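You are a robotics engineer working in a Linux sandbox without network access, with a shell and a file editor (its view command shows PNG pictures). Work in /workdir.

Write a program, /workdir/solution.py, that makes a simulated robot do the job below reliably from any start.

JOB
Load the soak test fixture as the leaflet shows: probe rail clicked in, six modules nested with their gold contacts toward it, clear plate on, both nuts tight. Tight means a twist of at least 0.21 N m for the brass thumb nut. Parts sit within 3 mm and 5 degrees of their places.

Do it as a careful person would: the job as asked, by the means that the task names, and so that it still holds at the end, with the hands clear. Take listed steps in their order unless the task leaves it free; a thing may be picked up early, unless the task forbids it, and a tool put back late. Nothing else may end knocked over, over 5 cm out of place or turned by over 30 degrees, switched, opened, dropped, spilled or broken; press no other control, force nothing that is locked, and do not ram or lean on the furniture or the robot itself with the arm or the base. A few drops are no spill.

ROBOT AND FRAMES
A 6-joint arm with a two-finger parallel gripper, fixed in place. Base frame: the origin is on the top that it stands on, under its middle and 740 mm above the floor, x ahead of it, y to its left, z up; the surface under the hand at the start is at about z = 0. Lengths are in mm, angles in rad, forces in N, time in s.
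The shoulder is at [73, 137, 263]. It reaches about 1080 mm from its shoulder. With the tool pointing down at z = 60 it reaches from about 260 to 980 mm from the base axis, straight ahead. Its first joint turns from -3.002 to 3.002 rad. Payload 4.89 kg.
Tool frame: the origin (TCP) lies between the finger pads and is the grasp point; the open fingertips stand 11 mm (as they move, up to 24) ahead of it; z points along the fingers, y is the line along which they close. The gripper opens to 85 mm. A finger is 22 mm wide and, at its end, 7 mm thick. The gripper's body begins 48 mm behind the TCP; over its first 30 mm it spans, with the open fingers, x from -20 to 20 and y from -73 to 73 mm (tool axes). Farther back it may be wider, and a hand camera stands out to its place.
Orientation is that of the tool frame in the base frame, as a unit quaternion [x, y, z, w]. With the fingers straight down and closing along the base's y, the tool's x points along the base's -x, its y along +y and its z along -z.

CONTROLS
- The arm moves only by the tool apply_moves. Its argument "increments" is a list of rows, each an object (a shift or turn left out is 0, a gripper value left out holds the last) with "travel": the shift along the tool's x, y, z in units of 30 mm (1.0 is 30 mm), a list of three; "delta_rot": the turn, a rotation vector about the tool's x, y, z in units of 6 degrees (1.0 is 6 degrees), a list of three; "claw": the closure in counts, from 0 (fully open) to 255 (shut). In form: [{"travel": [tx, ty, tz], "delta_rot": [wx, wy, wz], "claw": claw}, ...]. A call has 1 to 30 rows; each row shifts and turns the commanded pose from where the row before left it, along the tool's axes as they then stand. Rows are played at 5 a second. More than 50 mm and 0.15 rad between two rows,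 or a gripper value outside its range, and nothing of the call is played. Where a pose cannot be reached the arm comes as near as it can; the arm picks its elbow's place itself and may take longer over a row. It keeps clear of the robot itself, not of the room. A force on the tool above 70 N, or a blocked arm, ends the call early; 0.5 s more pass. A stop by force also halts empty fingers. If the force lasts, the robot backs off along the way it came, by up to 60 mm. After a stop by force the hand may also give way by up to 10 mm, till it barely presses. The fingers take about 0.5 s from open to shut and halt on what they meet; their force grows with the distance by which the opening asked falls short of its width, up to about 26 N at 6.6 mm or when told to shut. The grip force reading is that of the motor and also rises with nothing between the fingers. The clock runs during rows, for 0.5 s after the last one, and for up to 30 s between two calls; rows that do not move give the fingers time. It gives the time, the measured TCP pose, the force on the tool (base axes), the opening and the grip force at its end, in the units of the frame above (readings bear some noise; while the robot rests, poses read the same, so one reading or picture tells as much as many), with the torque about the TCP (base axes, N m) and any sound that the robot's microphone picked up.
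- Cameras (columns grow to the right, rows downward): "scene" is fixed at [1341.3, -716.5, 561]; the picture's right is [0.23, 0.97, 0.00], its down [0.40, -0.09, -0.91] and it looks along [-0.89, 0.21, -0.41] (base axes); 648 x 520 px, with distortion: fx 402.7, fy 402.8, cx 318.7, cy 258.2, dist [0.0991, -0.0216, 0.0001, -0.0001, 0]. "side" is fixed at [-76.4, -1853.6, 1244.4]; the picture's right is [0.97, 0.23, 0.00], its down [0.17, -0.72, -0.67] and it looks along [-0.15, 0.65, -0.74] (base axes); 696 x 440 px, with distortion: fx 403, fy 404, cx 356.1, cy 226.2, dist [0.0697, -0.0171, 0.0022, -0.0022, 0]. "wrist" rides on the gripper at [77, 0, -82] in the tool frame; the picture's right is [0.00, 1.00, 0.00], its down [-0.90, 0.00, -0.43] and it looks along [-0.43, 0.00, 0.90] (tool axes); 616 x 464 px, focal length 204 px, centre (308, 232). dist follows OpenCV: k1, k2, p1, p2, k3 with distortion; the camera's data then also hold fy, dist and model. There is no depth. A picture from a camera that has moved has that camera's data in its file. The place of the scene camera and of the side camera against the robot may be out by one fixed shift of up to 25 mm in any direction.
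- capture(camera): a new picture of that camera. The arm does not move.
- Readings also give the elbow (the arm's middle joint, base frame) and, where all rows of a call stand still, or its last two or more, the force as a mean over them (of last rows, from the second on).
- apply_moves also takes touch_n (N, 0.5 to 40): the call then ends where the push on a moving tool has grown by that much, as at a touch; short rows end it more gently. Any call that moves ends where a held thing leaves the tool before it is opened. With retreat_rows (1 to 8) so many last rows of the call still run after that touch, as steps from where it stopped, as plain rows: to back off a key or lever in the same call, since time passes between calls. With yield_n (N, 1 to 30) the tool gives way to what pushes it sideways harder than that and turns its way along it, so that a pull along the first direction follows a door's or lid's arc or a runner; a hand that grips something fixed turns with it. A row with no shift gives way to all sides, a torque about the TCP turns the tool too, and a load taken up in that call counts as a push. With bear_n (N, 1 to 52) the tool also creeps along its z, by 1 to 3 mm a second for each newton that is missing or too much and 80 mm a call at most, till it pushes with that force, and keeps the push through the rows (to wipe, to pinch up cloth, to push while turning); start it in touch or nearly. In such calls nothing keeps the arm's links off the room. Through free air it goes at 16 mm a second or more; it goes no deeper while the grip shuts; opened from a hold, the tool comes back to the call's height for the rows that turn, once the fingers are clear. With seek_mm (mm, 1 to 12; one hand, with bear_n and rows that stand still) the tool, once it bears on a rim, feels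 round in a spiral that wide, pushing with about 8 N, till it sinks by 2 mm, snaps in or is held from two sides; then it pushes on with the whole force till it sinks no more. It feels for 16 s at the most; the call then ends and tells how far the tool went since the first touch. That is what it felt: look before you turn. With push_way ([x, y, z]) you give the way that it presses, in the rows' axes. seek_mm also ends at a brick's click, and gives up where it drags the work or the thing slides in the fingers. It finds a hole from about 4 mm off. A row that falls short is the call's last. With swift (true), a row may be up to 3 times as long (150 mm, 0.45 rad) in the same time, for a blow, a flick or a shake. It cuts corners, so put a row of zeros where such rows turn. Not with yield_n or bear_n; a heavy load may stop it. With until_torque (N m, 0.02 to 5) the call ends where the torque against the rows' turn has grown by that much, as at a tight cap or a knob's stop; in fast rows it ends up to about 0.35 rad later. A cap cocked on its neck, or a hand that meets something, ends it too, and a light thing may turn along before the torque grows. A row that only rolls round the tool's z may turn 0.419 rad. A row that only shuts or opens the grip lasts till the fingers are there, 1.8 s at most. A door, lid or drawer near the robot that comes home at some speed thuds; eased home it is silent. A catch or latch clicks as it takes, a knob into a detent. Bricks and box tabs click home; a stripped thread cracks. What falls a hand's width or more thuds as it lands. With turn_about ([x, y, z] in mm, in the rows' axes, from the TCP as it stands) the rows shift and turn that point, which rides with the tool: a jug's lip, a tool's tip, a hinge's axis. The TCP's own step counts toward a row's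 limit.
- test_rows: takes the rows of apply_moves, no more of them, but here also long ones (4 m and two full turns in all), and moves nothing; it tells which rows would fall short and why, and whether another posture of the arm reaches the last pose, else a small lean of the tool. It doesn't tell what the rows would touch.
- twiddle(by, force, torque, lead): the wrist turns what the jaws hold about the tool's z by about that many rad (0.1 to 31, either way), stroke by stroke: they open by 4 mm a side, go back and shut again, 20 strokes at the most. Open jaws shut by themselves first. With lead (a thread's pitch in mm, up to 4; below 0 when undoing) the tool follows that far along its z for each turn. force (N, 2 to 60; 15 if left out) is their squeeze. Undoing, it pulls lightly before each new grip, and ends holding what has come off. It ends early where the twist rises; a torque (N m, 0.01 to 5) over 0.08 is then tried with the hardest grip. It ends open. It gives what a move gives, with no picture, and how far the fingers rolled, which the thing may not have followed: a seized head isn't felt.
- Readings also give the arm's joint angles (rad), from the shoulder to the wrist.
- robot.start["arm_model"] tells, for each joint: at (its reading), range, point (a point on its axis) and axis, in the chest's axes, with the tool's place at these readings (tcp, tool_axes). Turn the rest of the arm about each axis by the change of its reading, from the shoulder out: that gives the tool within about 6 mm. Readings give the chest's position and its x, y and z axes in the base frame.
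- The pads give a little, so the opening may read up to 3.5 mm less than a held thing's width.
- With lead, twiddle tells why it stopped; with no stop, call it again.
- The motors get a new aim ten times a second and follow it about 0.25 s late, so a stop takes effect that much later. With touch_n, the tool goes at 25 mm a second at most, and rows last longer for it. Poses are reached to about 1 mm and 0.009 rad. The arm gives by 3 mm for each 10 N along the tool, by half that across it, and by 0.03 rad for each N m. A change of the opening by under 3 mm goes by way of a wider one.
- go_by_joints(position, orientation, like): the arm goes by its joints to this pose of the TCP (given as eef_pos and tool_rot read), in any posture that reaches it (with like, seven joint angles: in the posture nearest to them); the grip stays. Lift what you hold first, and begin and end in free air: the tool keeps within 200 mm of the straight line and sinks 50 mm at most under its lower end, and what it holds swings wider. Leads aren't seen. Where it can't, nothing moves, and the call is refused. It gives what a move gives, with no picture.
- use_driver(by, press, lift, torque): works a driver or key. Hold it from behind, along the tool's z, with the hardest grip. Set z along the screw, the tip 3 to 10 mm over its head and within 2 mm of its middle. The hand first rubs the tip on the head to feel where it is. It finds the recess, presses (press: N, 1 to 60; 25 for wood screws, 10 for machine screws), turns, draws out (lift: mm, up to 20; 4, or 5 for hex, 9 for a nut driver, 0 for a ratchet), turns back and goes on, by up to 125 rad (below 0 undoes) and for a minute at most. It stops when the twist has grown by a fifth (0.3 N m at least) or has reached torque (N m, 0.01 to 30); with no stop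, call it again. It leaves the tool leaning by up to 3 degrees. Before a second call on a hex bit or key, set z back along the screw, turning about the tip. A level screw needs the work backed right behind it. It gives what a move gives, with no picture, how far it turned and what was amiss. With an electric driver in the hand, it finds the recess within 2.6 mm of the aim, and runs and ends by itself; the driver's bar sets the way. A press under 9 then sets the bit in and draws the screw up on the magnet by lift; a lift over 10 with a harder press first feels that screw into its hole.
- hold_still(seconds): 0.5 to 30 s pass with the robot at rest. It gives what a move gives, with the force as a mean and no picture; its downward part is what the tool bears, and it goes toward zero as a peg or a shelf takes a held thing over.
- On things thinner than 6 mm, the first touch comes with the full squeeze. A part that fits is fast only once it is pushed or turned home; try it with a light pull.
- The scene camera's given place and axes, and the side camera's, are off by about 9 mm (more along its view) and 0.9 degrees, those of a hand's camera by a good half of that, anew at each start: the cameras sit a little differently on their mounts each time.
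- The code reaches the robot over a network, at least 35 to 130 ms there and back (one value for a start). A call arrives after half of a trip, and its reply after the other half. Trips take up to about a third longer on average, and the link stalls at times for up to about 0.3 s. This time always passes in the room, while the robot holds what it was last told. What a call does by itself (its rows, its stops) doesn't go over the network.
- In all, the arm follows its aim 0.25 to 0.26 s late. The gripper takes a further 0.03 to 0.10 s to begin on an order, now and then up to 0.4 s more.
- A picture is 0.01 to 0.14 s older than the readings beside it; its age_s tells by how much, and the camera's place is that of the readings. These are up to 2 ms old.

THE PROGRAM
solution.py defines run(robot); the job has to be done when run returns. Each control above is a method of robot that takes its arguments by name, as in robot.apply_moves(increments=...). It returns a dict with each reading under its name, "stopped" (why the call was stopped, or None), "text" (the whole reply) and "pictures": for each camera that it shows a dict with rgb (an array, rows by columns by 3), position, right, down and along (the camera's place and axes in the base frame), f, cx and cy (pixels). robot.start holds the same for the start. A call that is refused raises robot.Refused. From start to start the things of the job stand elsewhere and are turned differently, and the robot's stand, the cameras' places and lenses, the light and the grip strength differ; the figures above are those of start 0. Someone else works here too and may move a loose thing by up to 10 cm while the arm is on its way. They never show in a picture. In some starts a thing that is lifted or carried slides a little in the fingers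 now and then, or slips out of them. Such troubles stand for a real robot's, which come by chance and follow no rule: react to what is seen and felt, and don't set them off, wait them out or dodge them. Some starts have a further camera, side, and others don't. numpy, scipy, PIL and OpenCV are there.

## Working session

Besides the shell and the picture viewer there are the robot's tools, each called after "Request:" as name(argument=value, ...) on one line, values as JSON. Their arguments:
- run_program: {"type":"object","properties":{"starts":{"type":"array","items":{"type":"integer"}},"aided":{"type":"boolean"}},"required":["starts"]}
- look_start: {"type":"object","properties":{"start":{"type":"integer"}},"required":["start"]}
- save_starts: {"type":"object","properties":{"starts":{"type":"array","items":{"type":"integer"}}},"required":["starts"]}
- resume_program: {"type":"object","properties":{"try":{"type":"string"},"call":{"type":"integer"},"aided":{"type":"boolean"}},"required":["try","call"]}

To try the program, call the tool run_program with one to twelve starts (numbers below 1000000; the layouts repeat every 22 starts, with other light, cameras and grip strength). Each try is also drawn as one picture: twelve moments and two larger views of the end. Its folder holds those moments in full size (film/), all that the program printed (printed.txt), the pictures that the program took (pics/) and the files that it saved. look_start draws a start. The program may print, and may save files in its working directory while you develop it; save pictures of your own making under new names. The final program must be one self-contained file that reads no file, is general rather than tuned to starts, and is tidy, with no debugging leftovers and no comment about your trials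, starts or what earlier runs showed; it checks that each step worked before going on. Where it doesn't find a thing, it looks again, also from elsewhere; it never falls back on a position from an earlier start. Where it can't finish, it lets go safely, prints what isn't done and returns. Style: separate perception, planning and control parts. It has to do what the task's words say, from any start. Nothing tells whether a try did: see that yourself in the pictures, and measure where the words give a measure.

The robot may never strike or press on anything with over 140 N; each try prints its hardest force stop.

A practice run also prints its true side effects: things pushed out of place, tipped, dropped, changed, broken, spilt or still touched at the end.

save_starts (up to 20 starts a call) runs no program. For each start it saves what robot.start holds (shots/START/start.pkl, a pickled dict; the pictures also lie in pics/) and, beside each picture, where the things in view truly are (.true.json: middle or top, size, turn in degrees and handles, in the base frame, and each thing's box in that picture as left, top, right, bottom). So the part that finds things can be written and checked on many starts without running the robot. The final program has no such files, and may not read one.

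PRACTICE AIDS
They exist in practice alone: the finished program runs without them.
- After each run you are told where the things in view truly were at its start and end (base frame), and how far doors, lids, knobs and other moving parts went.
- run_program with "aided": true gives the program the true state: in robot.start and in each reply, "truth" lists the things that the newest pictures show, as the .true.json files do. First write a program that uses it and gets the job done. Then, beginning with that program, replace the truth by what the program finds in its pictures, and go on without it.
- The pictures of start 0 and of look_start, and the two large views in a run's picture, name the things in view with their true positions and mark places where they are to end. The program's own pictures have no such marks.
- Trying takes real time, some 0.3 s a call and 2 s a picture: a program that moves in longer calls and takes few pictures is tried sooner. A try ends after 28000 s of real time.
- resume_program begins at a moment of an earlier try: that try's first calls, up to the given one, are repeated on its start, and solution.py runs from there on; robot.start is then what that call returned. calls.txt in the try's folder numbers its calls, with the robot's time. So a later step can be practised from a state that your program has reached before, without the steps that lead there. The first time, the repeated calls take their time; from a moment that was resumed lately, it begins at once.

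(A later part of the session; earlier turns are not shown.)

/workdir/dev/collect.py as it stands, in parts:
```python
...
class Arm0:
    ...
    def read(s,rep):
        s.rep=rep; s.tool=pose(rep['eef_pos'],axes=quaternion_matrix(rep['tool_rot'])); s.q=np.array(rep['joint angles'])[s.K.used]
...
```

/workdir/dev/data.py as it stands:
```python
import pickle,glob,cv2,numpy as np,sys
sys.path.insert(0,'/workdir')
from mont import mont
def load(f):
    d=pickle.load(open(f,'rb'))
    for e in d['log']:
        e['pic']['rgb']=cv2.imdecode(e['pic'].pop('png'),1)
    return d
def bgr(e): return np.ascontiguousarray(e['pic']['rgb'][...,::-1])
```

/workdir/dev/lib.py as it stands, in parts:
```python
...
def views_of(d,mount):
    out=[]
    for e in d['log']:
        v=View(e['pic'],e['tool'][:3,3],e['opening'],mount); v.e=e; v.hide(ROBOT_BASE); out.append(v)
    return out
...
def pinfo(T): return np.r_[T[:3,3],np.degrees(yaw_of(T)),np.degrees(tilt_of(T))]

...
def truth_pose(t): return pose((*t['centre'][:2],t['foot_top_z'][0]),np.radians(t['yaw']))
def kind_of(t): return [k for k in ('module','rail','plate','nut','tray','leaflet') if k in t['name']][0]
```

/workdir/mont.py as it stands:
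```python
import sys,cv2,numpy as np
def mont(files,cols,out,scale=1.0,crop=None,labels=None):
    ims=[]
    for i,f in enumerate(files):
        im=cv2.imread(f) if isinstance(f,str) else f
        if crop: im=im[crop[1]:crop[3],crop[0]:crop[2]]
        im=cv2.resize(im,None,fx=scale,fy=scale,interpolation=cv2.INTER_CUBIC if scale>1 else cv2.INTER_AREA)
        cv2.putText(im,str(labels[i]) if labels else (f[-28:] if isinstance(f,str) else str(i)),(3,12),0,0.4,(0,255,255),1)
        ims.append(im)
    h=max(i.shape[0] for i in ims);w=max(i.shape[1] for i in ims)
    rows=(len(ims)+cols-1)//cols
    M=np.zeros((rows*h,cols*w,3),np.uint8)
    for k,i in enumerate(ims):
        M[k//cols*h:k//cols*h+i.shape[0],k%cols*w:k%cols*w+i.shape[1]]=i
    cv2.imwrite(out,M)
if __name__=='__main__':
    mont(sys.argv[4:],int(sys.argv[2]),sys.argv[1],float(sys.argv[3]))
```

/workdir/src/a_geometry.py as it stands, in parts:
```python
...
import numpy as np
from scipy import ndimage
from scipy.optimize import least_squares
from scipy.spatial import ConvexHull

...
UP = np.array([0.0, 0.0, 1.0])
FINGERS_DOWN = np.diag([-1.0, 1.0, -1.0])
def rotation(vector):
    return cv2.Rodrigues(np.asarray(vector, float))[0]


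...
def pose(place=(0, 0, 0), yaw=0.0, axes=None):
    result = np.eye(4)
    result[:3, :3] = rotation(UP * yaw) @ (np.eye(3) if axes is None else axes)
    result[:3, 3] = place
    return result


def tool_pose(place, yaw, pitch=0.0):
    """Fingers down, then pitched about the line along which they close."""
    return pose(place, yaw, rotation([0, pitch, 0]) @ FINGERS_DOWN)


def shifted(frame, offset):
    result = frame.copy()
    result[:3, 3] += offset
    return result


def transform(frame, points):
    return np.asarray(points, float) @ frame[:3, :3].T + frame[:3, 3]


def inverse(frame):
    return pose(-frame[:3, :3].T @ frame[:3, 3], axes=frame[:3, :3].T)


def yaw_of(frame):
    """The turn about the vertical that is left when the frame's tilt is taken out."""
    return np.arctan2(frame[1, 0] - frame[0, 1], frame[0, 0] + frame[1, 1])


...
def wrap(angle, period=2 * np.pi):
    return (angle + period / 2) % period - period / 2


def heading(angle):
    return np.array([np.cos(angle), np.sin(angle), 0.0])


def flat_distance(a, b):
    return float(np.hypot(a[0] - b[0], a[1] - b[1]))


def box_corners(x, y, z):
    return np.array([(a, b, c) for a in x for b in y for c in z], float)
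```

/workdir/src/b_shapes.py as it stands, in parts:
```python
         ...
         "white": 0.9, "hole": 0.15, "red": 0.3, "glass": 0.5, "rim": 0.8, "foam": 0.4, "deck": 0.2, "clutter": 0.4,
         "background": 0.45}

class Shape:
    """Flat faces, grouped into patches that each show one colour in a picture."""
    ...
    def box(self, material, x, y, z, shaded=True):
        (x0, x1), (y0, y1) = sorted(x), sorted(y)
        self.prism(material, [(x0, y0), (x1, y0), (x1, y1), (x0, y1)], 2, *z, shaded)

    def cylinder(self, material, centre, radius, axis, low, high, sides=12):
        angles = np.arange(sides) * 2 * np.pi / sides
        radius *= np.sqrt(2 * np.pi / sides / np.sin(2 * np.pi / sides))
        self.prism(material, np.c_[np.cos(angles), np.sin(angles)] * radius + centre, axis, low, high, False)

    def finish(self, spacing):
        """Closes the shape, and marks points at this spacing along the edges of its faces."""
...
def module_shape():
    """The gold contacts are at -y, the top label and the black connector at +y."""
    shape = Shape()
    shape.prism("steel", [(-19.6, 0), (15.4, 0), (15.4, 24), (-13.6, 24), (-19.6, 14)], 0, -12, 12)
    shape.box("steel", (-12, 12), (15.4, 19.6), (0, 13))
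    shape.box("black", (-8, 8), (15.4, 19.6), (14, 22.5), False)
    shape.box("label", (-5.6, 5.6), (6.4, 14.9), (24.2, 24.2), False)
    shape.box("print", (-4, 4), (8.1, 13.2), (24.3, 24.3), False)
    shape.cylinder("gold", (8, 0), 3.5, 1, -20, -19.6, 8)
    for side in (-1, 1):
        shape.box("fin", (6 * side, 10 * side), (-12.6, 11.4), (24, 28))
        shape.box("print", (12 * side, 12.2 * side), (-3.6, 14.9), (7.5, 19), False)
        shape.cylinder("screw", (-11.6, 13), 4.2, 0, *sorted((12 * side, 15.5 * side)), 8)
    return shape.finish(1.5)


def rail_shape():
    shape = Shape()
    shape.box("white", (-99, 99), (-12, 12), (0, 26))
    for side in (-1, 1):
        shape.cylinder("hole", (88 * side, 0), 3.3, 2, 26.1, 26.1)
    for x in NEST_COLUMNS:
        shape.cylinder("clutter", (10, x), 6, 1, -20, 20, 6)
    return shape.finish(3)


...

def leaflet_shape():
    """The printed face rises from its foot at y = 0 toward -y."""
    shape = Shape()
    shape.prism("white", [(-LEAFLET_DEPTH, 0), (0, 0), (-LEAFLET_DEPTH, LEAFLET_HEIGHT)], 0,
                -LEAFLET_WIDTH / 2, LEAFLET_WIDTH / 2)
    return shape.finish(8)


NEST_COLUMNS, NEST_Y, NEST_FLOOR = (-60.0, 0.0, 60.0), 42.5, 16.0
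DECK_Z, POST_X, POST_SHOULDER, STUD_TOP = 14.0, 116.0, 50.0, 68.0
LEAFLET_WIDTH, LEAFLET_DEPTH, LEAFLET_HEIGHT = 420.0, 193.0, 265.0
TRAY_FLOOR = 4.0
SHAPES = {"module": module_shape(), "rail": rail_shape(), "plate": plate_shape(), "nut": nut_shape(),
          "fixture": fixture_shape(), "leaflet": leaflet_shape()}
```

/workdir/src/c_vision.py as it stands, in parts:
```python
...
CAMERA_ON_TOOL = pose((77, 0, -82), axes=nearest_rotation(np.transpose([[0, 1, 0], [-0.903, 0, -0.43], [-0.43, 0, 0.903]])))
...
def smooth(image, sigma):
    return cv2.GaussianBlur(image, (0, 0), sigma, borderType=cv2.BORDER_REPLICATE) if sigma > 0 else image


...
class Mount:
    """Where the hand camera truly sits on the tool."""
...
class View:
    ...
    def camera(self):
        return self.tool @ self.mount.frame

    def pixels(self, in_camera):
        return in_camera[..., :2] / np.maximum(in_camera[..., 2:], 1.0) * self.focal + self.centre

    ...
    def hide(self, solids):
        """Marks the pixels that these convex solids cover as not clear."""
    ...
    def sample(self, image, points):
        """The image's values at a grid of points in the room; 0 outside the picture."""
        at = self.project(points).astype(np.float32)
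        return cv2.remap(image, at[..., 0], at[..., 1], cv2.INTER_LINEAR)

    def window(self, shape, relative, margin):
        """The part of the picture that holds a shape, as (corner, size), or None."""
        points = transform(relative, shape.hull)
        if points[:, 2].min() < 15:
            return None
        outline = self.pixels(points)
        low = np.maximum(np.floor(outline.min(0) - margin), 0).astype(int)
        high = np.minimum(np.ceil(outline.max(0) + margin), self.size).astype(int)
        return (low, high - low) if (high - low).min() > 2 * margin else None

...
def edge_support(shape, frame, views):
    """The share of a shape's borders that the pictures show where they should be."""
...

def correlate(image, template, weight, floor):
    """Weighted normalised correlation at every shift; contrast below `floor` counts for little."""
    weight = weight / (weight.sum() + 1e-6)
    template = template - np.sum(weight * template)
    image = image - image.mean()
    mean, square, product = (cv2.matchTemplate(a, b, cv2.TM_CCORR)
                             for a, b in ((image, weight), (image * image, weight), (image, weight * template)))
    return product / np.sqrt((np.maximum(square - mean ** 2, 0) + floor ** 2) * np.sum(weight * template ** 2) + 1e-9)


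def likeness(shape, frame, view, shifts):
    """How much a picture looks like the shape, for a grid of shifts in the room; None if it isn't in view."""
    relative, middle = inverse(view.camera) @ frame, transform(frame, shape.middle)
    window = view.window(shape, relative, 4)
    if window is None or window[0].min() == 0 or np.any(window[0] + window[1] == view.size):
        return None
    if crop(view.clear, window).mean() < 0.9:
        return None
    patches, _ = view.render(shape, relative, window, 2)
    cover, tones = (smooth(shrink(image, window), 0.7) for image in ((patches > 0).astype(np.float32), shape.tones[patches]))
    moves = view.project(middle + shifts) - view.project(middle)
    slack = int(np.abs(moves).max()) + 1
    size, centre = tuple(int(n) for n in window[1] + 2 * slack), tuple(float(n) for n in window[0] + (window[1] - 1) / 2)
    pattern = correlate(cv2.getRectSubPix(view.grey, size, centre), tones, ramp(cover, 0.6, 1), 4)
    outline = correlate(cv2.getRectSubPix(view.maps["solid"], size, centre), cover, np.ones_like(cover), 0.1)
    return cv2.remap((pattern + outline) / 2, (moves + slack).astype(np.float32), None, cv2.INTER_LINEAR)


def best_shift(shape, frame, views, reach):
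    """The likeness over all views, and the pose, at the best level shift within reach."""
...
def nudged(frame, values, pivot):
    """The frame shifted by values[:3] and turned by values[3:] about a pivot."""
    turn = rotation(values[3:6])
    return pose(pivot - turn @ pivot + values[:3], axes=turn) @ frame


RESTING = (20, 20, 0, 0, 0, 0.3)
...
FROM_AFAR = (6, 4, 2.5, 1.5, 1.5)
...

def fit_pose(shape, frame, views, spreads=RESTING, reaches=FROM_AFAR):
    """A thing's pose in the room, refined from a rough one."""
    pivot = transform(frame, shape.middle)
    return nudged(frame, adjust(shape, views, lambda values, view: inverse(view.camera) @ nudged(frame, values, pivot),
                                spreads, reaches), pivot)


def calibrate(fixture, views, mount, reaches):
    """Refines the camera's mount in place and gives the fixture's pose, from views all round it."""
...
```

View /workdir/tmp/a.png

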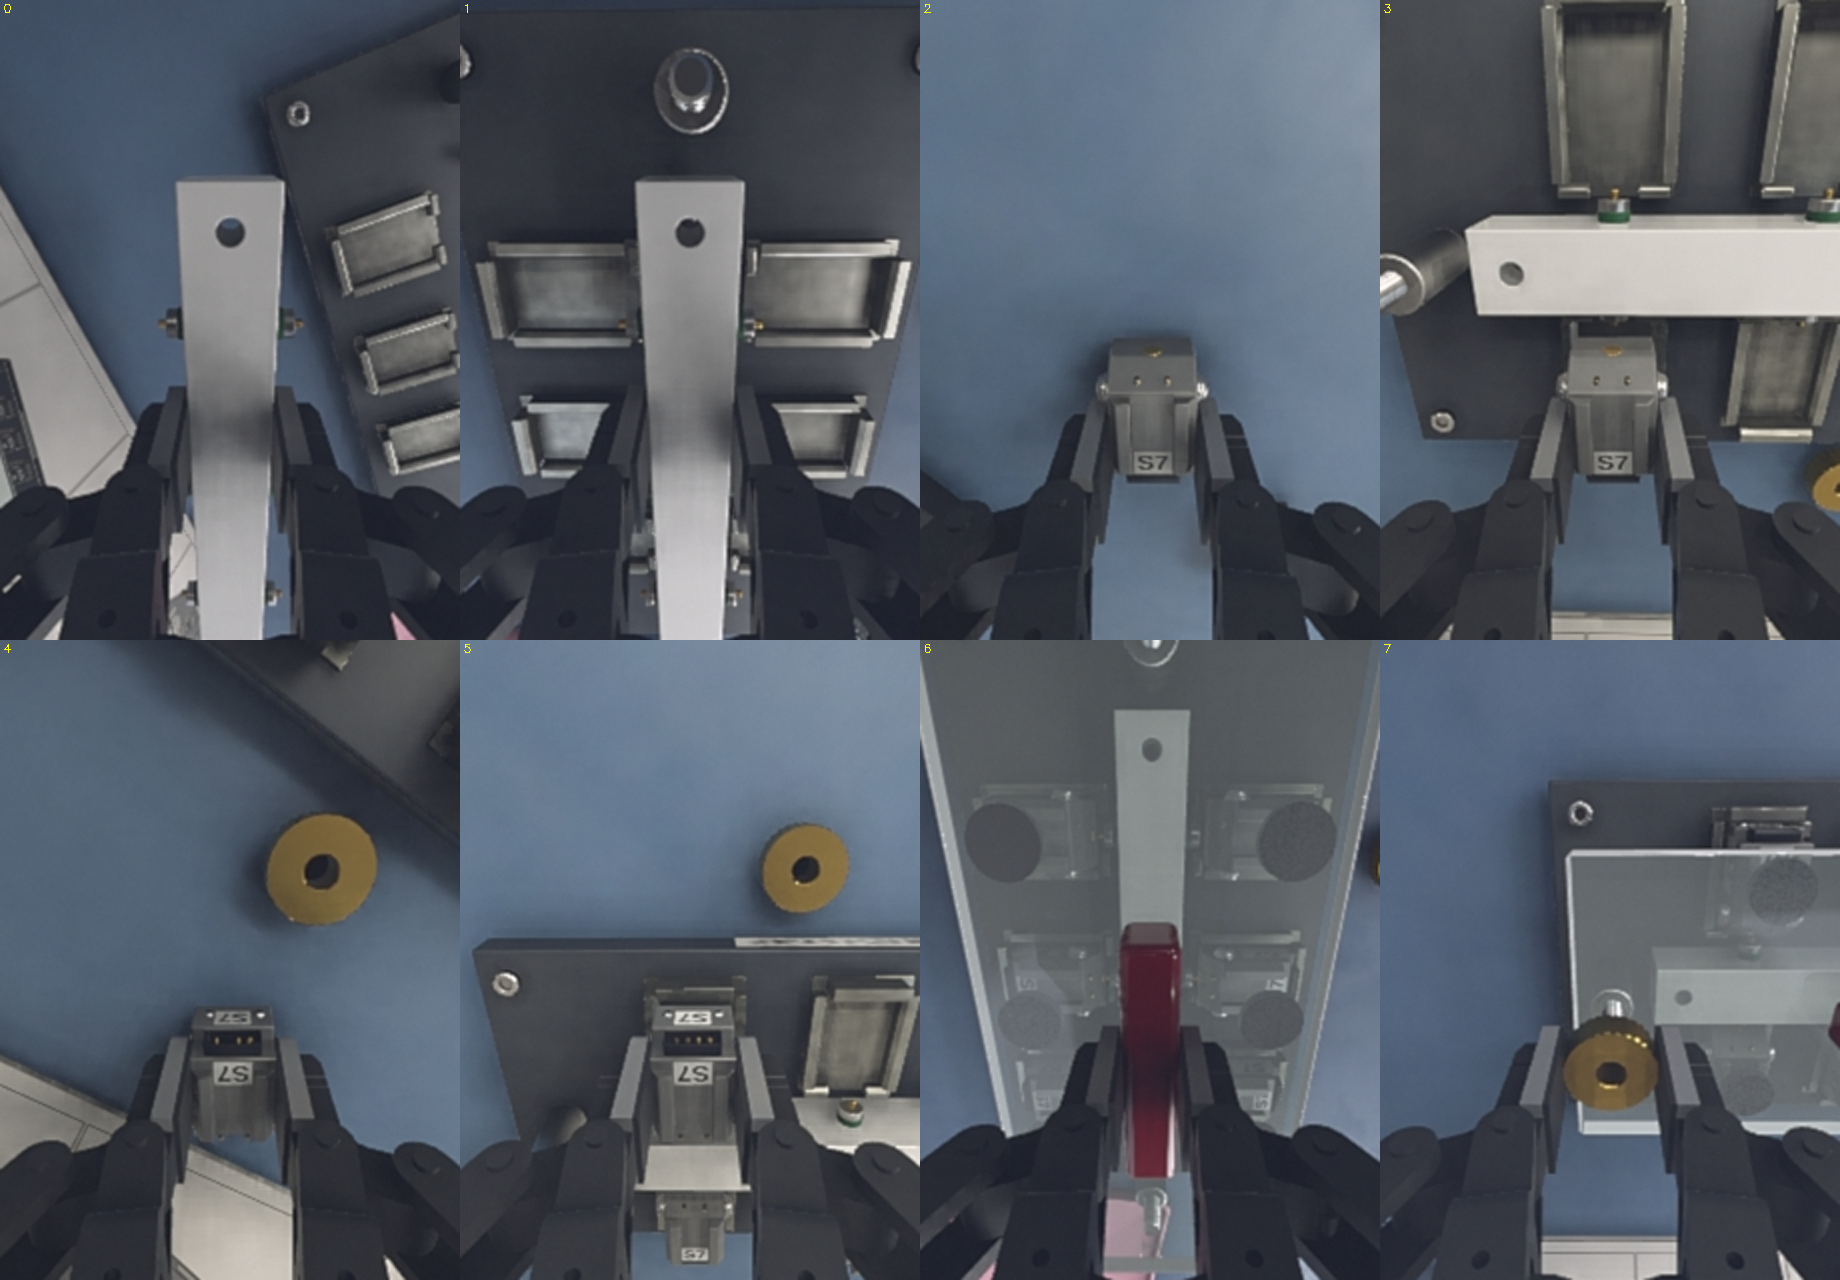

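```bash
cd /workdir; python - <<'EOF'
s=open('src/a_geometry.py').read()
s=s.replace("from scipy import ndimage\nfrom scipy.optimize import least_squares\n","from scipy import fft, ndimage\n")
s=s.replace('''def tool_pose(place, yaw, pitch=0.0):
    """Fingers down, then pitched about the line along which they close."""
    return pose(place, yaw, rotation([0, pitch, 0]) @ FINGERS_DOWN)
''','''def tool_pose(place, yaw, pitch=0.0, roll=0.0):
    """Fingers down, then pitched about the line along which they close and rolled across it."""
    return pose(place, yaw, rotation([roll, 0, 0]) @ rotation([0, pitch, 0]) @ FINGERS_DOWN)
''')
open('src/a_geometry.py','w').write(s)

s=open('src/b_shapes.py').read()
s=s.replace('''    shape.cylinder("gold", (8, 0), 3.5''','''    shape.box("print", (-6, 6), (19.6, 19.8), (3.5, 10), False)
    shape.cylinder("gold", (8, 0), 3.5''')
s=s.replace('shape.cylinder("clutter", (10, x), 6, 1, -20, 20, 6)','shape.cylinder("clutter", (12, x), 6, 1, -20, 20, 6)')
s=s.replace('''TRAY_FLOOR = 4.0
''','''TRAY_FLOOR = 4.0
FINGER_HALF_WIDTH = 11.0
''')
s+='''
# The same things as a few boxes each, for keeping clear of them.
BOXES = {
    "module": [((-12, 12), (-20, 20), (0, 28)), ((-16, 16), (-16, -7.5), (9, 17))],
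    "rail": [((-99, 99), (-12, 12), (0, 26))] + [((x - 5, x + 5), (-20.5, 20.5), (7, 18)) for x in NEST_COLUMNS],
    "plate": [((-39, 39), (-8, 8), (14, 38)), ((-130, 130), (-56, 56), (0, 14))],
    "nut": [((-14, 14), (-6, 6), (0, 14)), ((-6, 6), (-14, 14), (0, 14)), ((-10.5, 10.5), (-10.5, 10.5), (0, 14))],
    "tray": [((-110, 110), (-80, 80), (0, TRAY_FLOOR))]
            + [((-112, 112), (74 * side, 82 * side), (0, 10)) for side in (-1, 1)]
            + [((104 * side, 112 * side), (-82, 82), (0, 10)) for side in (-1, 1)],
    "fixture": [((-140, 140), (-78, 78), (0, DECK_Z + 1)), ((-92, 92), (-4, 4), (DECK_Z, 27))]
               + [((-80, 80), (20 * side, 70 * side), (DECK_Z, 24.5)) for side in (-1, 1)]
               + [((107 * side, 125 * side), (-9, 9), (DECK_Z, POST_SHOULDER)) for side in (-1, 1)]
               + [((112 * side, 120 * side), (-4, 4), (POST_SHOULDER, STUD_TOP)) for side in (-1, 1)],
    "robot": [((-117, 152), (-214, 137), (60, 102)), ((-20, 140), (-80, 80), (100, 330))],
}
'''
open('src/b_shapes.py','w').write(s)

s=open('src/c_vision.py').read()
s=s.replace('''def correlate(image''','''def slide(images, kernel):
    """The sum under a kernel at every place where it lies wholly on the images."""
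    size = [fft.next_fast_len(n, True) for n in images.shape[-2:]]
    sums = fft.irfft2(fft.rfft2(images, size) * np.conj(fft.rfft2(kernel.astype(np.float32), size)), size)
    return sums[..., :images.shape[-2] - kernel.shape[0] + 1, :images.shape[-1] - kernel.shape[1] + 1]


def correlate(image''')
s=s.replace('''    mean, square, product = (cv2.matchTemplate(a, b, cv2.TM_CCORR)
                             for a, b in ((image, weight), (image * image, weight), (image, weight * template)))
''','''    (mean, square), product = slide(np.stack([image, image * image]), weight), slide(image, weight * template)
''')
s=s.replace("return cv2.remap((pattern + outline) / 2,","return cv2.remap((pattern + outline).astype(np.float32) / 2,")
s=s.replace('''def fit_pose(shape, frame, views, spreads=RESTING, reaches=FROM_AFAR):
    """A thing's pose in the room, refined from a rough one."""
    pivot = transform(frame, shape.middle)
''','''def fit_pose(shape, frame, views, spreads=RESTING, reaches=FROM_AFAR, pivot=None):
    """A thing's pose, refined from a rough one."""
    pivot = transform(frame, shape.middle) if pivot is None else pivot
''')
s=s.replace('''    def window(self''','''    def shows(self, points):
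        """The share of these points that lie in the clear part of the picture."""
        ahead = transform(inverse(self.camera), points)[:, 2] > 20
        return float(np.mean(self.sample(self.clear, points[None])[0] * ahead))

    def window(self''')
open('src/c_vision.py','w').write(s)
EOF
cat > src/d_find.py <<'EOF'

# =====================================================================================
# Perception: finding the things
# =====================================================================================

class Chart:
    """The colour classes of several pictures, laid on one level rectangle."""

    def __init__(self, views, frame, half_sizes, cell, height):
        x, y = np.meshgrid(*(np.arange(-half, half + cell / 2, cell) for half in half_sizes))
        self.points = transform(frame, np.dstack([x, y, 0 * x])) * [1, 1, 0] + UP * height
        self.cell, self.yaw = cell, yaw_of(frame)
        self.maps, total = dict.fromkeys(views[0].maps, 0), 0
        for view in views:
            in_camera = transform(inverse(view.camera), self.points).astype(np.float32)
            weight = (300 * float(view.camera[2, 3] - height) / np.sum(in_camera ** 2, axis=2)) ** 2
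            at = view.pixels(in_camera).astype(np.float32)
            weight *= cv2.remap(view.clear, at, None, cv2.INTER_LINEAR) * (in_camera[..., 2] > 10)
            total = total + weight
            for name, image in view.maps.items():
                self.maps[name] = self.maps[name] + weight * cv2.remap(image, at, None, cv2.INTER_LINEAR)
        self.maps = {name: image / (total + 1e-9) for name, image in self.maps.items()}
        self.seen = (total > 0.01).astype(np.float32)

    def mean_under(self, image, kernel):
        """The mean of what was seen of a map under a kernel, and whether enough of it was seen."""
        margin = len(kernel) // 2
        share, total = slide(np.pad([self.seen, image * self.seen], [(0, 0), (margin, margin), (margin, margin)]),
                             kernel / kernel.sum())
        return total / np.maximum(share, 1e-3), share > 0.55

    def kernel_axes(self, radius, yaw):
        steps = np.arange(-int(radius / self.cell), int(radius / self.cell) + 1) * self.cell
        x, y = np.meshgrid(steps, steps)
        turn = yaw - self.yaw
        return x * np.cos(turn) + y * np.sin(turn), y * np.cos(turn) - x * np.sin(turn)

    def standing_out(self, inner_map, inner, ring_map, ring):
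        inside, inside_seen = self.mean_under(inner_map, inner)
        around, around_seen = self.mean_under(ring_map, ring)
        return (inside - around) * (inside_seen & around_seen)

    def peaks(self, scores, yaws, apart, count):
        """The poses with the highest scores, from one map of scores for each yaw."""
        score, best, found = np.max(scores, axis=0), np.argmax(scores, axis=0), []
        while score.max() > 0.15 and len(found) < count:
            spot = np.unravel_index(np.argmax(score), score.shape)
            found.append(pose(self.points[spot] * [1, 1, 0], yaws[best[spot]]))
            score = score * (np.linalg.norm(self.points - self.points[spot], axis=2) > apart)
        return found

    def rectangles(self, inner_map, ring_map, length, width, count, allowed=1.0):
        """The poses of the rectangles that stand out best from a ring round them."""
        yaws, scores = np.arange(0, np.pi, min(0.15, 3.5 * self.cell / length)), []
        for yaw in yaws:
            x, y = self.kernel_axes(np.hypot(length, width) / 2 + 32, yaw)
            outside = np.maximum(np.abs(x) - length / 2, np.abs(y) - width / 2)
            scores.append(self.standing_out(inner_map, outside < 0, ring_map, (outside > 3) & (outside < 22)) * allowed)
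        return self.peaks(scores, yaws, length / 2, count)

    def spots(self, image, radius, ring, count, allowed):
        """The poses of the round patches that stand out best."""
        distance = np.hypot(*self.kernel_axes(ring + 8, 0))
        score = self.standing_out(image, distance < radius, image, (distance > ring) & (distance < ring + 8))
        return self.peaks([smooth(score, 3 / self.cell) * allowed], [0.0], 2.2 * radius, count)

    def covered(self, frame, corners, margin):
        """Where the chart lies within a margin of the upright box round these corners of a thing."""
        level = pose(frame[:3, 3], yaw_of(frame))
        local, outline = transform(inverse(level), self.points), transform(inverse(level) @ frame, corners)
        return np.all(((local > outline.min(0) - margin) & (local < outline.max(0) + margin))[..., :2], axis=2)


def nearest_views(views, points, count, share=0.9):
    """The views that show these points from nearest."""
    showing = [view for view in views if view.shows(points) > share]
    return sorted(showing, key=lambda view: np.linalg.norm(view.camera[:3, 3] - points.mean(0)))[:count]


def find_fixture(views, mount):
    """The fixture's pose, without regard to its label's side, or None. Refines the camera's mount."""
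    chart = Chart(views, pose((400, 0, 0)), (800, 800), 6, DECK_Z)
    for rough in chart.rectangles(chart.maps["plain"], 1 - chart.maps["bench"], 280, 156, 3):
        fixture = calibrate(fit_pose(SHAPES["fixture"], rough, views, reaches=(8, 6, 4, 3)), views, mount, (6, 4, 3, 2))
        if edge_support(SHAPES["fixture"], fixture, views) > 0.52:
            return fixture
        mount.frame = CAMERA_ON_TOOL
    return None


def find_bench(views, fixture):
    """The bench top's least and greatest x and y in the fixture's frame."""
    chart = Chart(views, fixture, (1000, 1000), 6, 0)
    blue = cv2.morphologyEx(((chart.maps["bench"] > 0.5) * chart.seen).astype(np.uint8), cv2.MORPH_OPEN, np.ones((5, 5)))
    labels, _ = ndimage.label(blue | chart.covered(fixture, SHAPES["fixture"].hull, 50))
    top = labels == labels[labels.shape[0] // 2, labels.shape[1] // 2]
    return np.percentile(transform(inverse(fixture), chart.points[top])[:, :2], [0.2, 99.8], axis=0)


def find_leaflet(views, fixture):
    """The pose of the leaflet's stand, or None. Its foot is a long white edge that faces the fixture."""
    chart = Chart(views, fixture, (650, 650), 6, 0)
    toward = fixture[:3, 3] - chart.points
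    yaws, scores = yaw_of(fixture) + np.arange(-np.pi, np.pi, 0.07), []
    for yaw in yaws:
        x, y = chart.kernel_axes(LEAFLET_WIDTH / 2 + 50, yaw)
        beyond = np.abs(x) - LEAFLET_WIDTH / 2
        face = (beyond < 0) & (y < 0) & (y > -40)
        ring = (beyond < 40) & (y < 20) & (y > -40) & ~((beyond < 4) & (y < 4))
        facing = toward @ heading(yaw + np.pi / 2) > 0.6 * np.linalg.norm(toward, axis=2)
        scores.append(chart.standing_out(chart.maps["white"], face, 1 - chart.maps["bench"], ring) * facing)
    for rough in chart.peaks(scores, yaws, 0, 1):
        return fit_pose(SHAPES["leaflet"], rough, views, reaches=(10, 8, 5, 3))
    return None


def find_tray(views, fixture, bench):
    """The pink tray's pose, or None."""
    chart = Chart(views, fixture @ pose((*bench.mean(0), 0)), np.ptp(bench, axis=0) / 2, 6, 8)
    for rough in chart.rectangles(chart.maps["tray"], chart.maps["tray"], 220, 160, 1):
        return fit_pose(SHAPES["tray"], rough, nearest_views(views, transform(rough, SHAPES["tray"].hull), 4, 0.4) or views)
    return None


def rough_parts(kind, chart, allowed, count):
    """Rough poses of what looks like a part of this kind, best first."""
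    maps = chart.maps
    if kind == "rail":
        return chart.rectangles(maps["white"], maps["white"], 198, 24, count, allowed)
    if kind == "plate":
        return chart.rectangles(maps["red"], maps["red"], 78, 16, count, allowed)
    if kind == "nut":
        return chart.spots(maps["gold"], 12, 20, count, allowed)
    return chart.spots(np.maximum(maps["plain"] - 3 * maps["gold"], 0), 13, 28, count, allowed)


def match_score(kind, frame, views):
    """How well a part at this pose fits the pictures; above 1 it is taken to be there."""
    if kind == "module":
        return best_shift(SHAPES[kind], frame, views, 1)[0] / 0.58
    return edge_support(SHAPES[kind], frame, views) / {"rail": 0.6, "plate": 0.35, "nut": 0.45}[kind]


def best_fit(kind, frames, views, spreads=RESTING, reaches=FROM_AFAR):
    """Score and pose of the best of the fits that begin at these poses."""
    fits = [fit_pose(SHAPES[kind], frame, views, spreads, reaches) for frame in frames]
    return max(((match_score(kind, frame, views), frame) for frame in fits), key=lambda entry: entry[0])


def identify(kind, rough, views):
    """Score and exact pose of a part of this kind near a rough pose."""
    if kind != "module":
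        return best_fit(kind, [rough], views)
    guesses = [best_shift(SHAPES[kind], rough @ pose(yaw=yaw), views[:2], 12) for yaw in np.arange(18) * np.pi / 9]
    guesses.sort(key=lambda guess: -guess[0])
    return best_fit(kind, [frame for _, frame in guesses[:2]], views, reaches=(3, 2, 1.5))


def held_pose(kind, expected, view):
    """Score and pose, in the tool's frame, of a part that may have slid or swung between the pads."""
    shape, pad, down = SHAPES[kind], np.array([0.0, 0.0, 17.0]), -view.tool[2, :3]
    view.tool = np.eye(4)

    def fit(drop, swing):
        guess = nudged(expected, np.r_[drop * down * [1, 0, 1], 0, swing, 0], pad)
        frame = fit_pose(shape, guess, [view], (1.5, 0, 4, 0, 0.1, 0), (5, 3, 2, 1.5), pad)
        return edge_support(shape, frame, [view]) - 0.004 * drop - 0.1 * abs(swing), frame

    best = fit(0, 0)
    if best[0] < 0.6:
        best = max([best] + [fit(drop, swing) for drop in (0, 6) for swing in (-0.4, -0.2, 0, 0.2, 0.4)],
                   key=lambda entry: entry[0])
    return best


class Part:
    def __init__(self, kind, frame):
        self.kind, self.frame = kind, frame

    @property
    def place(self):
        return transform(self.frame, SHAPES[self.kind].middle)

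    @property
    def hull(self):
        return transform(self.frame, SHAPES[self.kind].hull)


class Scene:
    """What is known of the workplace. The fixture's frame has the leaflet and the wall at -y."""

    COUNTS = {"plate": 1, "rail": 1, "nut": 2, "module": 6}

    def __init__(self, fixture, views):
        self.leaflet = find_leaflet(views, fixture)
        turned = self.leaflet is not None and transform(inverse(fixture), self.leaflet[:3, 3])[1] > 0
        self.fixture = fixture @ pose(yaw=np.pi * turned)
        self.bench = find_bench(views, self.fixture)
        self.tray, self.loose, self.fitted = None, [], []

    def screens(self):
        """The corners of the tall things that may hide a part from the camera."""
        solids = [box_corners(*box) for box in BOXES["robot"]]
        return solids if self.leaflet is None else solids + [transform(self.leaflet, SHAPES["leaflet"].hull)]

    def floor(self, place):
        """The height of what a part at this place lies on."""
        for frame, half_sizes, height in ((self.fixture, (140, 78), DECK_Z), (self.tray, (106, 76), TRAY_FLOOR)):
            if frame is not None and np.all(np.abs(transform(inverse(frame), place)[:2]) < half_sizes):
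                return height
        return 0.0

    def on_floor(self, frame):
        return shifted(frame, UP * (self.floor(frame[:3, 3]) - frame[2, 3]))

    def missing(self, kind):
        return self.COUNTS[kind] - sum(part.kind == kind for part in self.loose + self.fitted)

    def recheck(self, part, views):
        """Refits a loose part to the views that show it, and forgets it if it is no longer there."""
        near = nearest_views(views, part.hull, 3, 0.99 if part.kind in ("module", "nut") else 0.45)
        if near:
            score, frame = best_fit(part.kind, [part.frame], near, reaches=(4, 2.5, 1.5, 1.5))
            if score > 1:
                part.frame = frame
            else:
                self.loose.remove(part)

    def search(self, views, centre=None, reach=None):
        """Adds the parts not yet known that these views show, on the whole bench or round a place."""
        if not any(self.missing(kind) for kind in self.COUNTS):
            return
        if centre is None:
            chart = Chart(views, self.fixture @ pose((*self.bench.mean(0), 0)), np.ptp(self.bench, axis=0) / 2, 4, 20)
        else:
            chart = Chart(views, pose(centre), (reach, reach), 3, 20)
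        on_bench = chart.covered(self.fixture, box_corners(*self.bench.T, [0]), -12)
        for kind in self.COUNTS:
            allowed = on_bench & ~chart.covered(self.fixture, SHAPES["fixture"].hull, 5)
            for part in self.loose:
                allowed &= ~chart.covered(part.frame, SHAPES[part.kind].hull, 5)
            for rough in rough_parts(kind, chart, allowed, self.missing(kind) + 2) if self.missing(kind) else ():
                rough = self.on_floor(rough)
                near = nearest_views(views, Part(kind, rough).hull, 3, 0.99 if kind in ("module", "nut") else 0.45)
                if near and self.missing(kind):
                    score, frame = identify(kind, rough, near)
                    part = Part(kind, self.on_floor(frame))
                    if score > 1 and all(flat_distance(part.place, other.place) > 20 for other in self.loose):
                        self.loose.append(part)

    def update(self, views, centre, reach):
        """Brings what is known of the parts round a place up to date."""
        for part in [part for part in self.loose if flat_distance(part.place, centre) < reach]:
            self.recheck(part, views)
        self.search(views, centre, reach + 100)
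EOF
python - <<'EOF'
s=open('/workdir/src/b_shapes.py').read()
s=s.replace('''def leaflet_shape''','''def tray_shape():
    shape = Shape()
    shape.box("tray", (-110, 110), (-80, 80), (0, 9), False)
    return shape.finish(6)


def leaflet_shape''').replace('"leaflet": leaflet_shape()}','"tray": tray_shape(), "leaflet": leaflet_shape()}').replace('"background": 0.45}','"tray": 0.5, "background": 0.45}')
open('/workdir/src/b_shapes.py','w').write(s)
s=open('/workdir/dev/lib.py').read().replace("v.hide(ROBOT_BASE)","v.hide([box_corners(*b) for b in BOXES['robot']])")
open('/workdir/dev/lib.py','w').write(s)
EOF
cat > dev/t7.py <<'EOF'
from lib import *
for f in sorted(glob.glob('/workdir/runs/01[45]_start*/data.pkl'))[int(sys.argv[1])::2]:
    d=load(f); m=Mount(); V=views_of(d,m); H=[v for v in V if v.e['tag']=='high']; t=time.time(); st=int(f.split('/')[-2].split('start')[1])
    F=find_fixture(H,m); F=calibrate(F,V[:4]+V[4::3],m,(6,4,2.5,1.5)); t1=time.time(); S=Scene(F,H); t2=time.time()
    for v in V: v.hide(S.screens())
    S.tray=find_tray(H,S.fixture,S.bench); t3=time.time(); S.search(H); t4=time.time()
    tt=[u for u in d['truth'] if 'tray' in u['name']]
    print(st,'bench',S.bench.ravel().round(),'tray',None if S.tray is None else pinfo(S.tray)[[0,1,3]].round(1),[(u['centre'][:2],u['yaw']) for u in tt],np.diff([t,t1,t2,t3,t4]).round())
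    s='    '
    for u in d['truth']:
        k=kind_of(u)
        if k in S.COUNTS:
            T=truth_pose(u); c=[p for p in S.loose if p.kind==k and flat_distance(p.place,u['centre'])<15]
            if not c: s+=f' MISS {k}{u["centre"][:2]}'; continue
            e=inverse(T)@c[0].frame; s+=f" {k[0]}{np.linalg.norm(e[:3,3]):.0f}/{np.degrees(wrap(yaw_of(e),{'module':2*np.pi,'nut':1e-6}.get(k,np.pi))):.0f}({match_score(k,c[0].frame,nearest_views(H,c[0].hull,3,.45)):.2f})"; S.loose.remove(c[0])
    print(s,'EXTRA',[(p.kind,p.place.round()) for p in S.loose])
EOF
export OMP_NUM_THREADS=1; python dev/t7.py 0 > tmp/o0 2>&1 & python dev/t7.py 1 > tmp/o1 2>&1; wait; cat tmp/o0 tmp/o1
```

```text
29 bench [-598. -394.  602.  386.] tray [758.4  88.4  20. ] [([767.0, 62.0], -178.0)] [3. 1. 0. 5.]
     MISS module[781.0, 12.0] MISS module[922.0, -38.0] MISS module[673.0, 188.0] MISS module[757.0, -114.0] m2/1(1.51) m2/-20(1.22) p1/-0(2.46) r2/-0(1.58) n2/-0(1.29) n1/0(1.36) EXTRA []
22 bench [-598. -406.  602.  386.] tray [355.3  94.  144.3] [([356.0, 94.0], -36.0)] [3. 1. 0. 5.]
     m0/1(1.43) m1/-1(1.42) m0/2(1.30) m1/-0(1.21) m1/0(1.19) m2/11(1.11) MISS plate[540.0, -413.0] r1/-0(1.35) n1/-0(1.39) n1/-0(1.74) EXTRA []
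24 bench [-598. -400.  602.  386.] tray [ 767.1 -329.3    0.1] [([765.0, -330.0], 180.0)] [ 4.  3.  1. 15.]
     m1/2(1.18) m1/0(1.31) m3/13(1.14) m6/-42(1.14) m2/-12(1.25) MISS module[673.0, -331.0] p1/-0(1.71) r1/0(1.45) n0/0(1.67) n1/0(1.48) EXTRA []
26 bench [-598. -400.  602.  386.] tray [ 753.1 -356.7  171.5] [([751.0, -357.0], 172.0)] [ 6.  3.  1. 16.]
     m5/42(1.13) m1/-2(1.50) m0/-1(1.43) MISS module[847.0, -190.0] m1/6(1.13) m2/-1(1.31) p1/-0(1.93) r1/-0(1.50) n1/-0(1.63) n1/0(1.35) EXTRA []
28 bench [-598. -406.  602.  386.] tray [ 770.8 -330.2   -0.2] [([765.0, -330.0], -180.0)] [ 6.  3.  1. 11.]
     MISS module[785.0, -274.0] m1/-8(1.22) m2/-12(1.23) m1/1(1.21) m0/-1(1.20) m1/0(1.36) p1/0(2.28) r0/0(1.55) n1/-0(1.44) n1/-0(1.76) EXTRA []
31 bench [-592. -400.  602.  386.] tray [ 783.  -323.6  176.9] [([782.0, -322.0], 177.0)] [ 4.  4.  1. 19.]
     m1/-1(1.11) m2/-1(1.38) MISS module[808.0, -266.0] m1/-0(1.38) m1/-4(1.43) m1/3(1.44) p1/0(2.47) r0/-0(1.61) n1/0(1.94) n0/-0(1.35) EXTRA []
33 bench [-592. -400.  602.  386.] tray [ 765.5 -335.9    0.1] [([765.0, -330.0], -180.0)] [ 7.  3.  1. 14.]
     m1/2(1.14) m1/-1(1.35) m1/0(1.18) m1/-0(1.51) m11/92(1.06) MISS module[534.0, -412.0] p1/0(2.53) r1/-0(1.63) n1/0(1.34) n1/-0(1.53) EXTRA []
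41 bench [-576. -406.  602.  392.] tray [ 593.4 -491.5  135.1] [([590.0, -491.0], 135.0)] [2. 2. 0. 5.]
     m2/-2(1.30) m3/-2(1.17) m2/-10(1.19) m1/1(1.35) m5/10(1.15) m2/-1(1.27) p0/0(2.47) r0/-0(1.45) n1/-0(1.69) n1/-0(1.45) EXTRA []
23 bench [-598. -406.  602.  386.] tray [ 803.6 -340.8    5.2] [([803.0, -339.0], -175.0)] [2. 1. 0. 6.]
     m1/-1(1.35) m1/1(1.49) m1/0(1.42) m0/0(1.52) m0/-1(1.20) m1/-3(1.48) p1/1(2.46) r1/-0(1.62) n1/0(1.70) n1/-0(1.56) EXTRA []
25 bench [-598. -400.  602.  386.] tray [ 766.5 -335.5  176. ] [([763.0, -333.0], 177.0)] [ 3.  2.  1. 15.]
     m1/-4(1.24) MISS module[936.0, -202.0] m2/1(1.24) m1/-1(1.29) m8/-56(1.12) m1/1(1.26) p0/0(2.38) r1/-1(1.51) MISS nut[774.0, -474.0] n0/-0(1.46) EXTRA []
27 bench [-598. -406.  602.  386.] tray [ 767.8 -329.4    0. ] [([765.0, -330.0], 180.0)] [ 4.  5.  1. 17.]
     m1/3(1.37) m0/0(1.17) m1/-3(1.45) m0/1(1.11) m0/-2(1.33) m0/-1(1.49) p1/0(2.33) r0/0(1.52) n1/-0(1.57) n0/-0(1.40) EXTRA []
30 bench [-598. -406.  602.  386.] tray [ 768.4 -329.7    0.1] [([765.0, -330.0], 180.0)] [ 5.  2.  1. 12.]
     m1/-1(1.44) m0/-0(1.15) m0/0(1.43) m1/-1(1.08) m3/-22(1.16) m1/-0(1.47) p1/0(2.19) r1/0(1.44) n0/-0(1.71) n0/0(1.56) EXTRA []
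32 bench [-598. -406.  608.  386.] tray [ 774.5 -329.6  179.8] [([765.0, -330.0], 180.0)] [ 4.  3.  1. 18.]
     m4/45(1.01) m2/16(1.09) m9/86(1.01) m1/-1(1.33) m1/-1(1.15) MISS module[817.0, -276.0] p1/-0(2.34) r0/0(1.42) n0/-0(1.41) MISS nut[929.0, -341.0] EXTRA [('nut', array([ -89., -639.,    7.]))]
34 bench [-598. -406.  602.  386.] tray [ 769.2 -329.7   -0.1] [([765.0, -330.0], -180.0)] [ 8.  4.  1. 15.]
     m1/1(1.03) m1/1(1.24) m1/1(1.40) MISS module[886.0, -122.0] m9/89(1.02) m0/-1(1.33) p1/-0(2.25) r1/-1(1.63) n1/0(2.01) n0/0(1.39) EXTRA []
```

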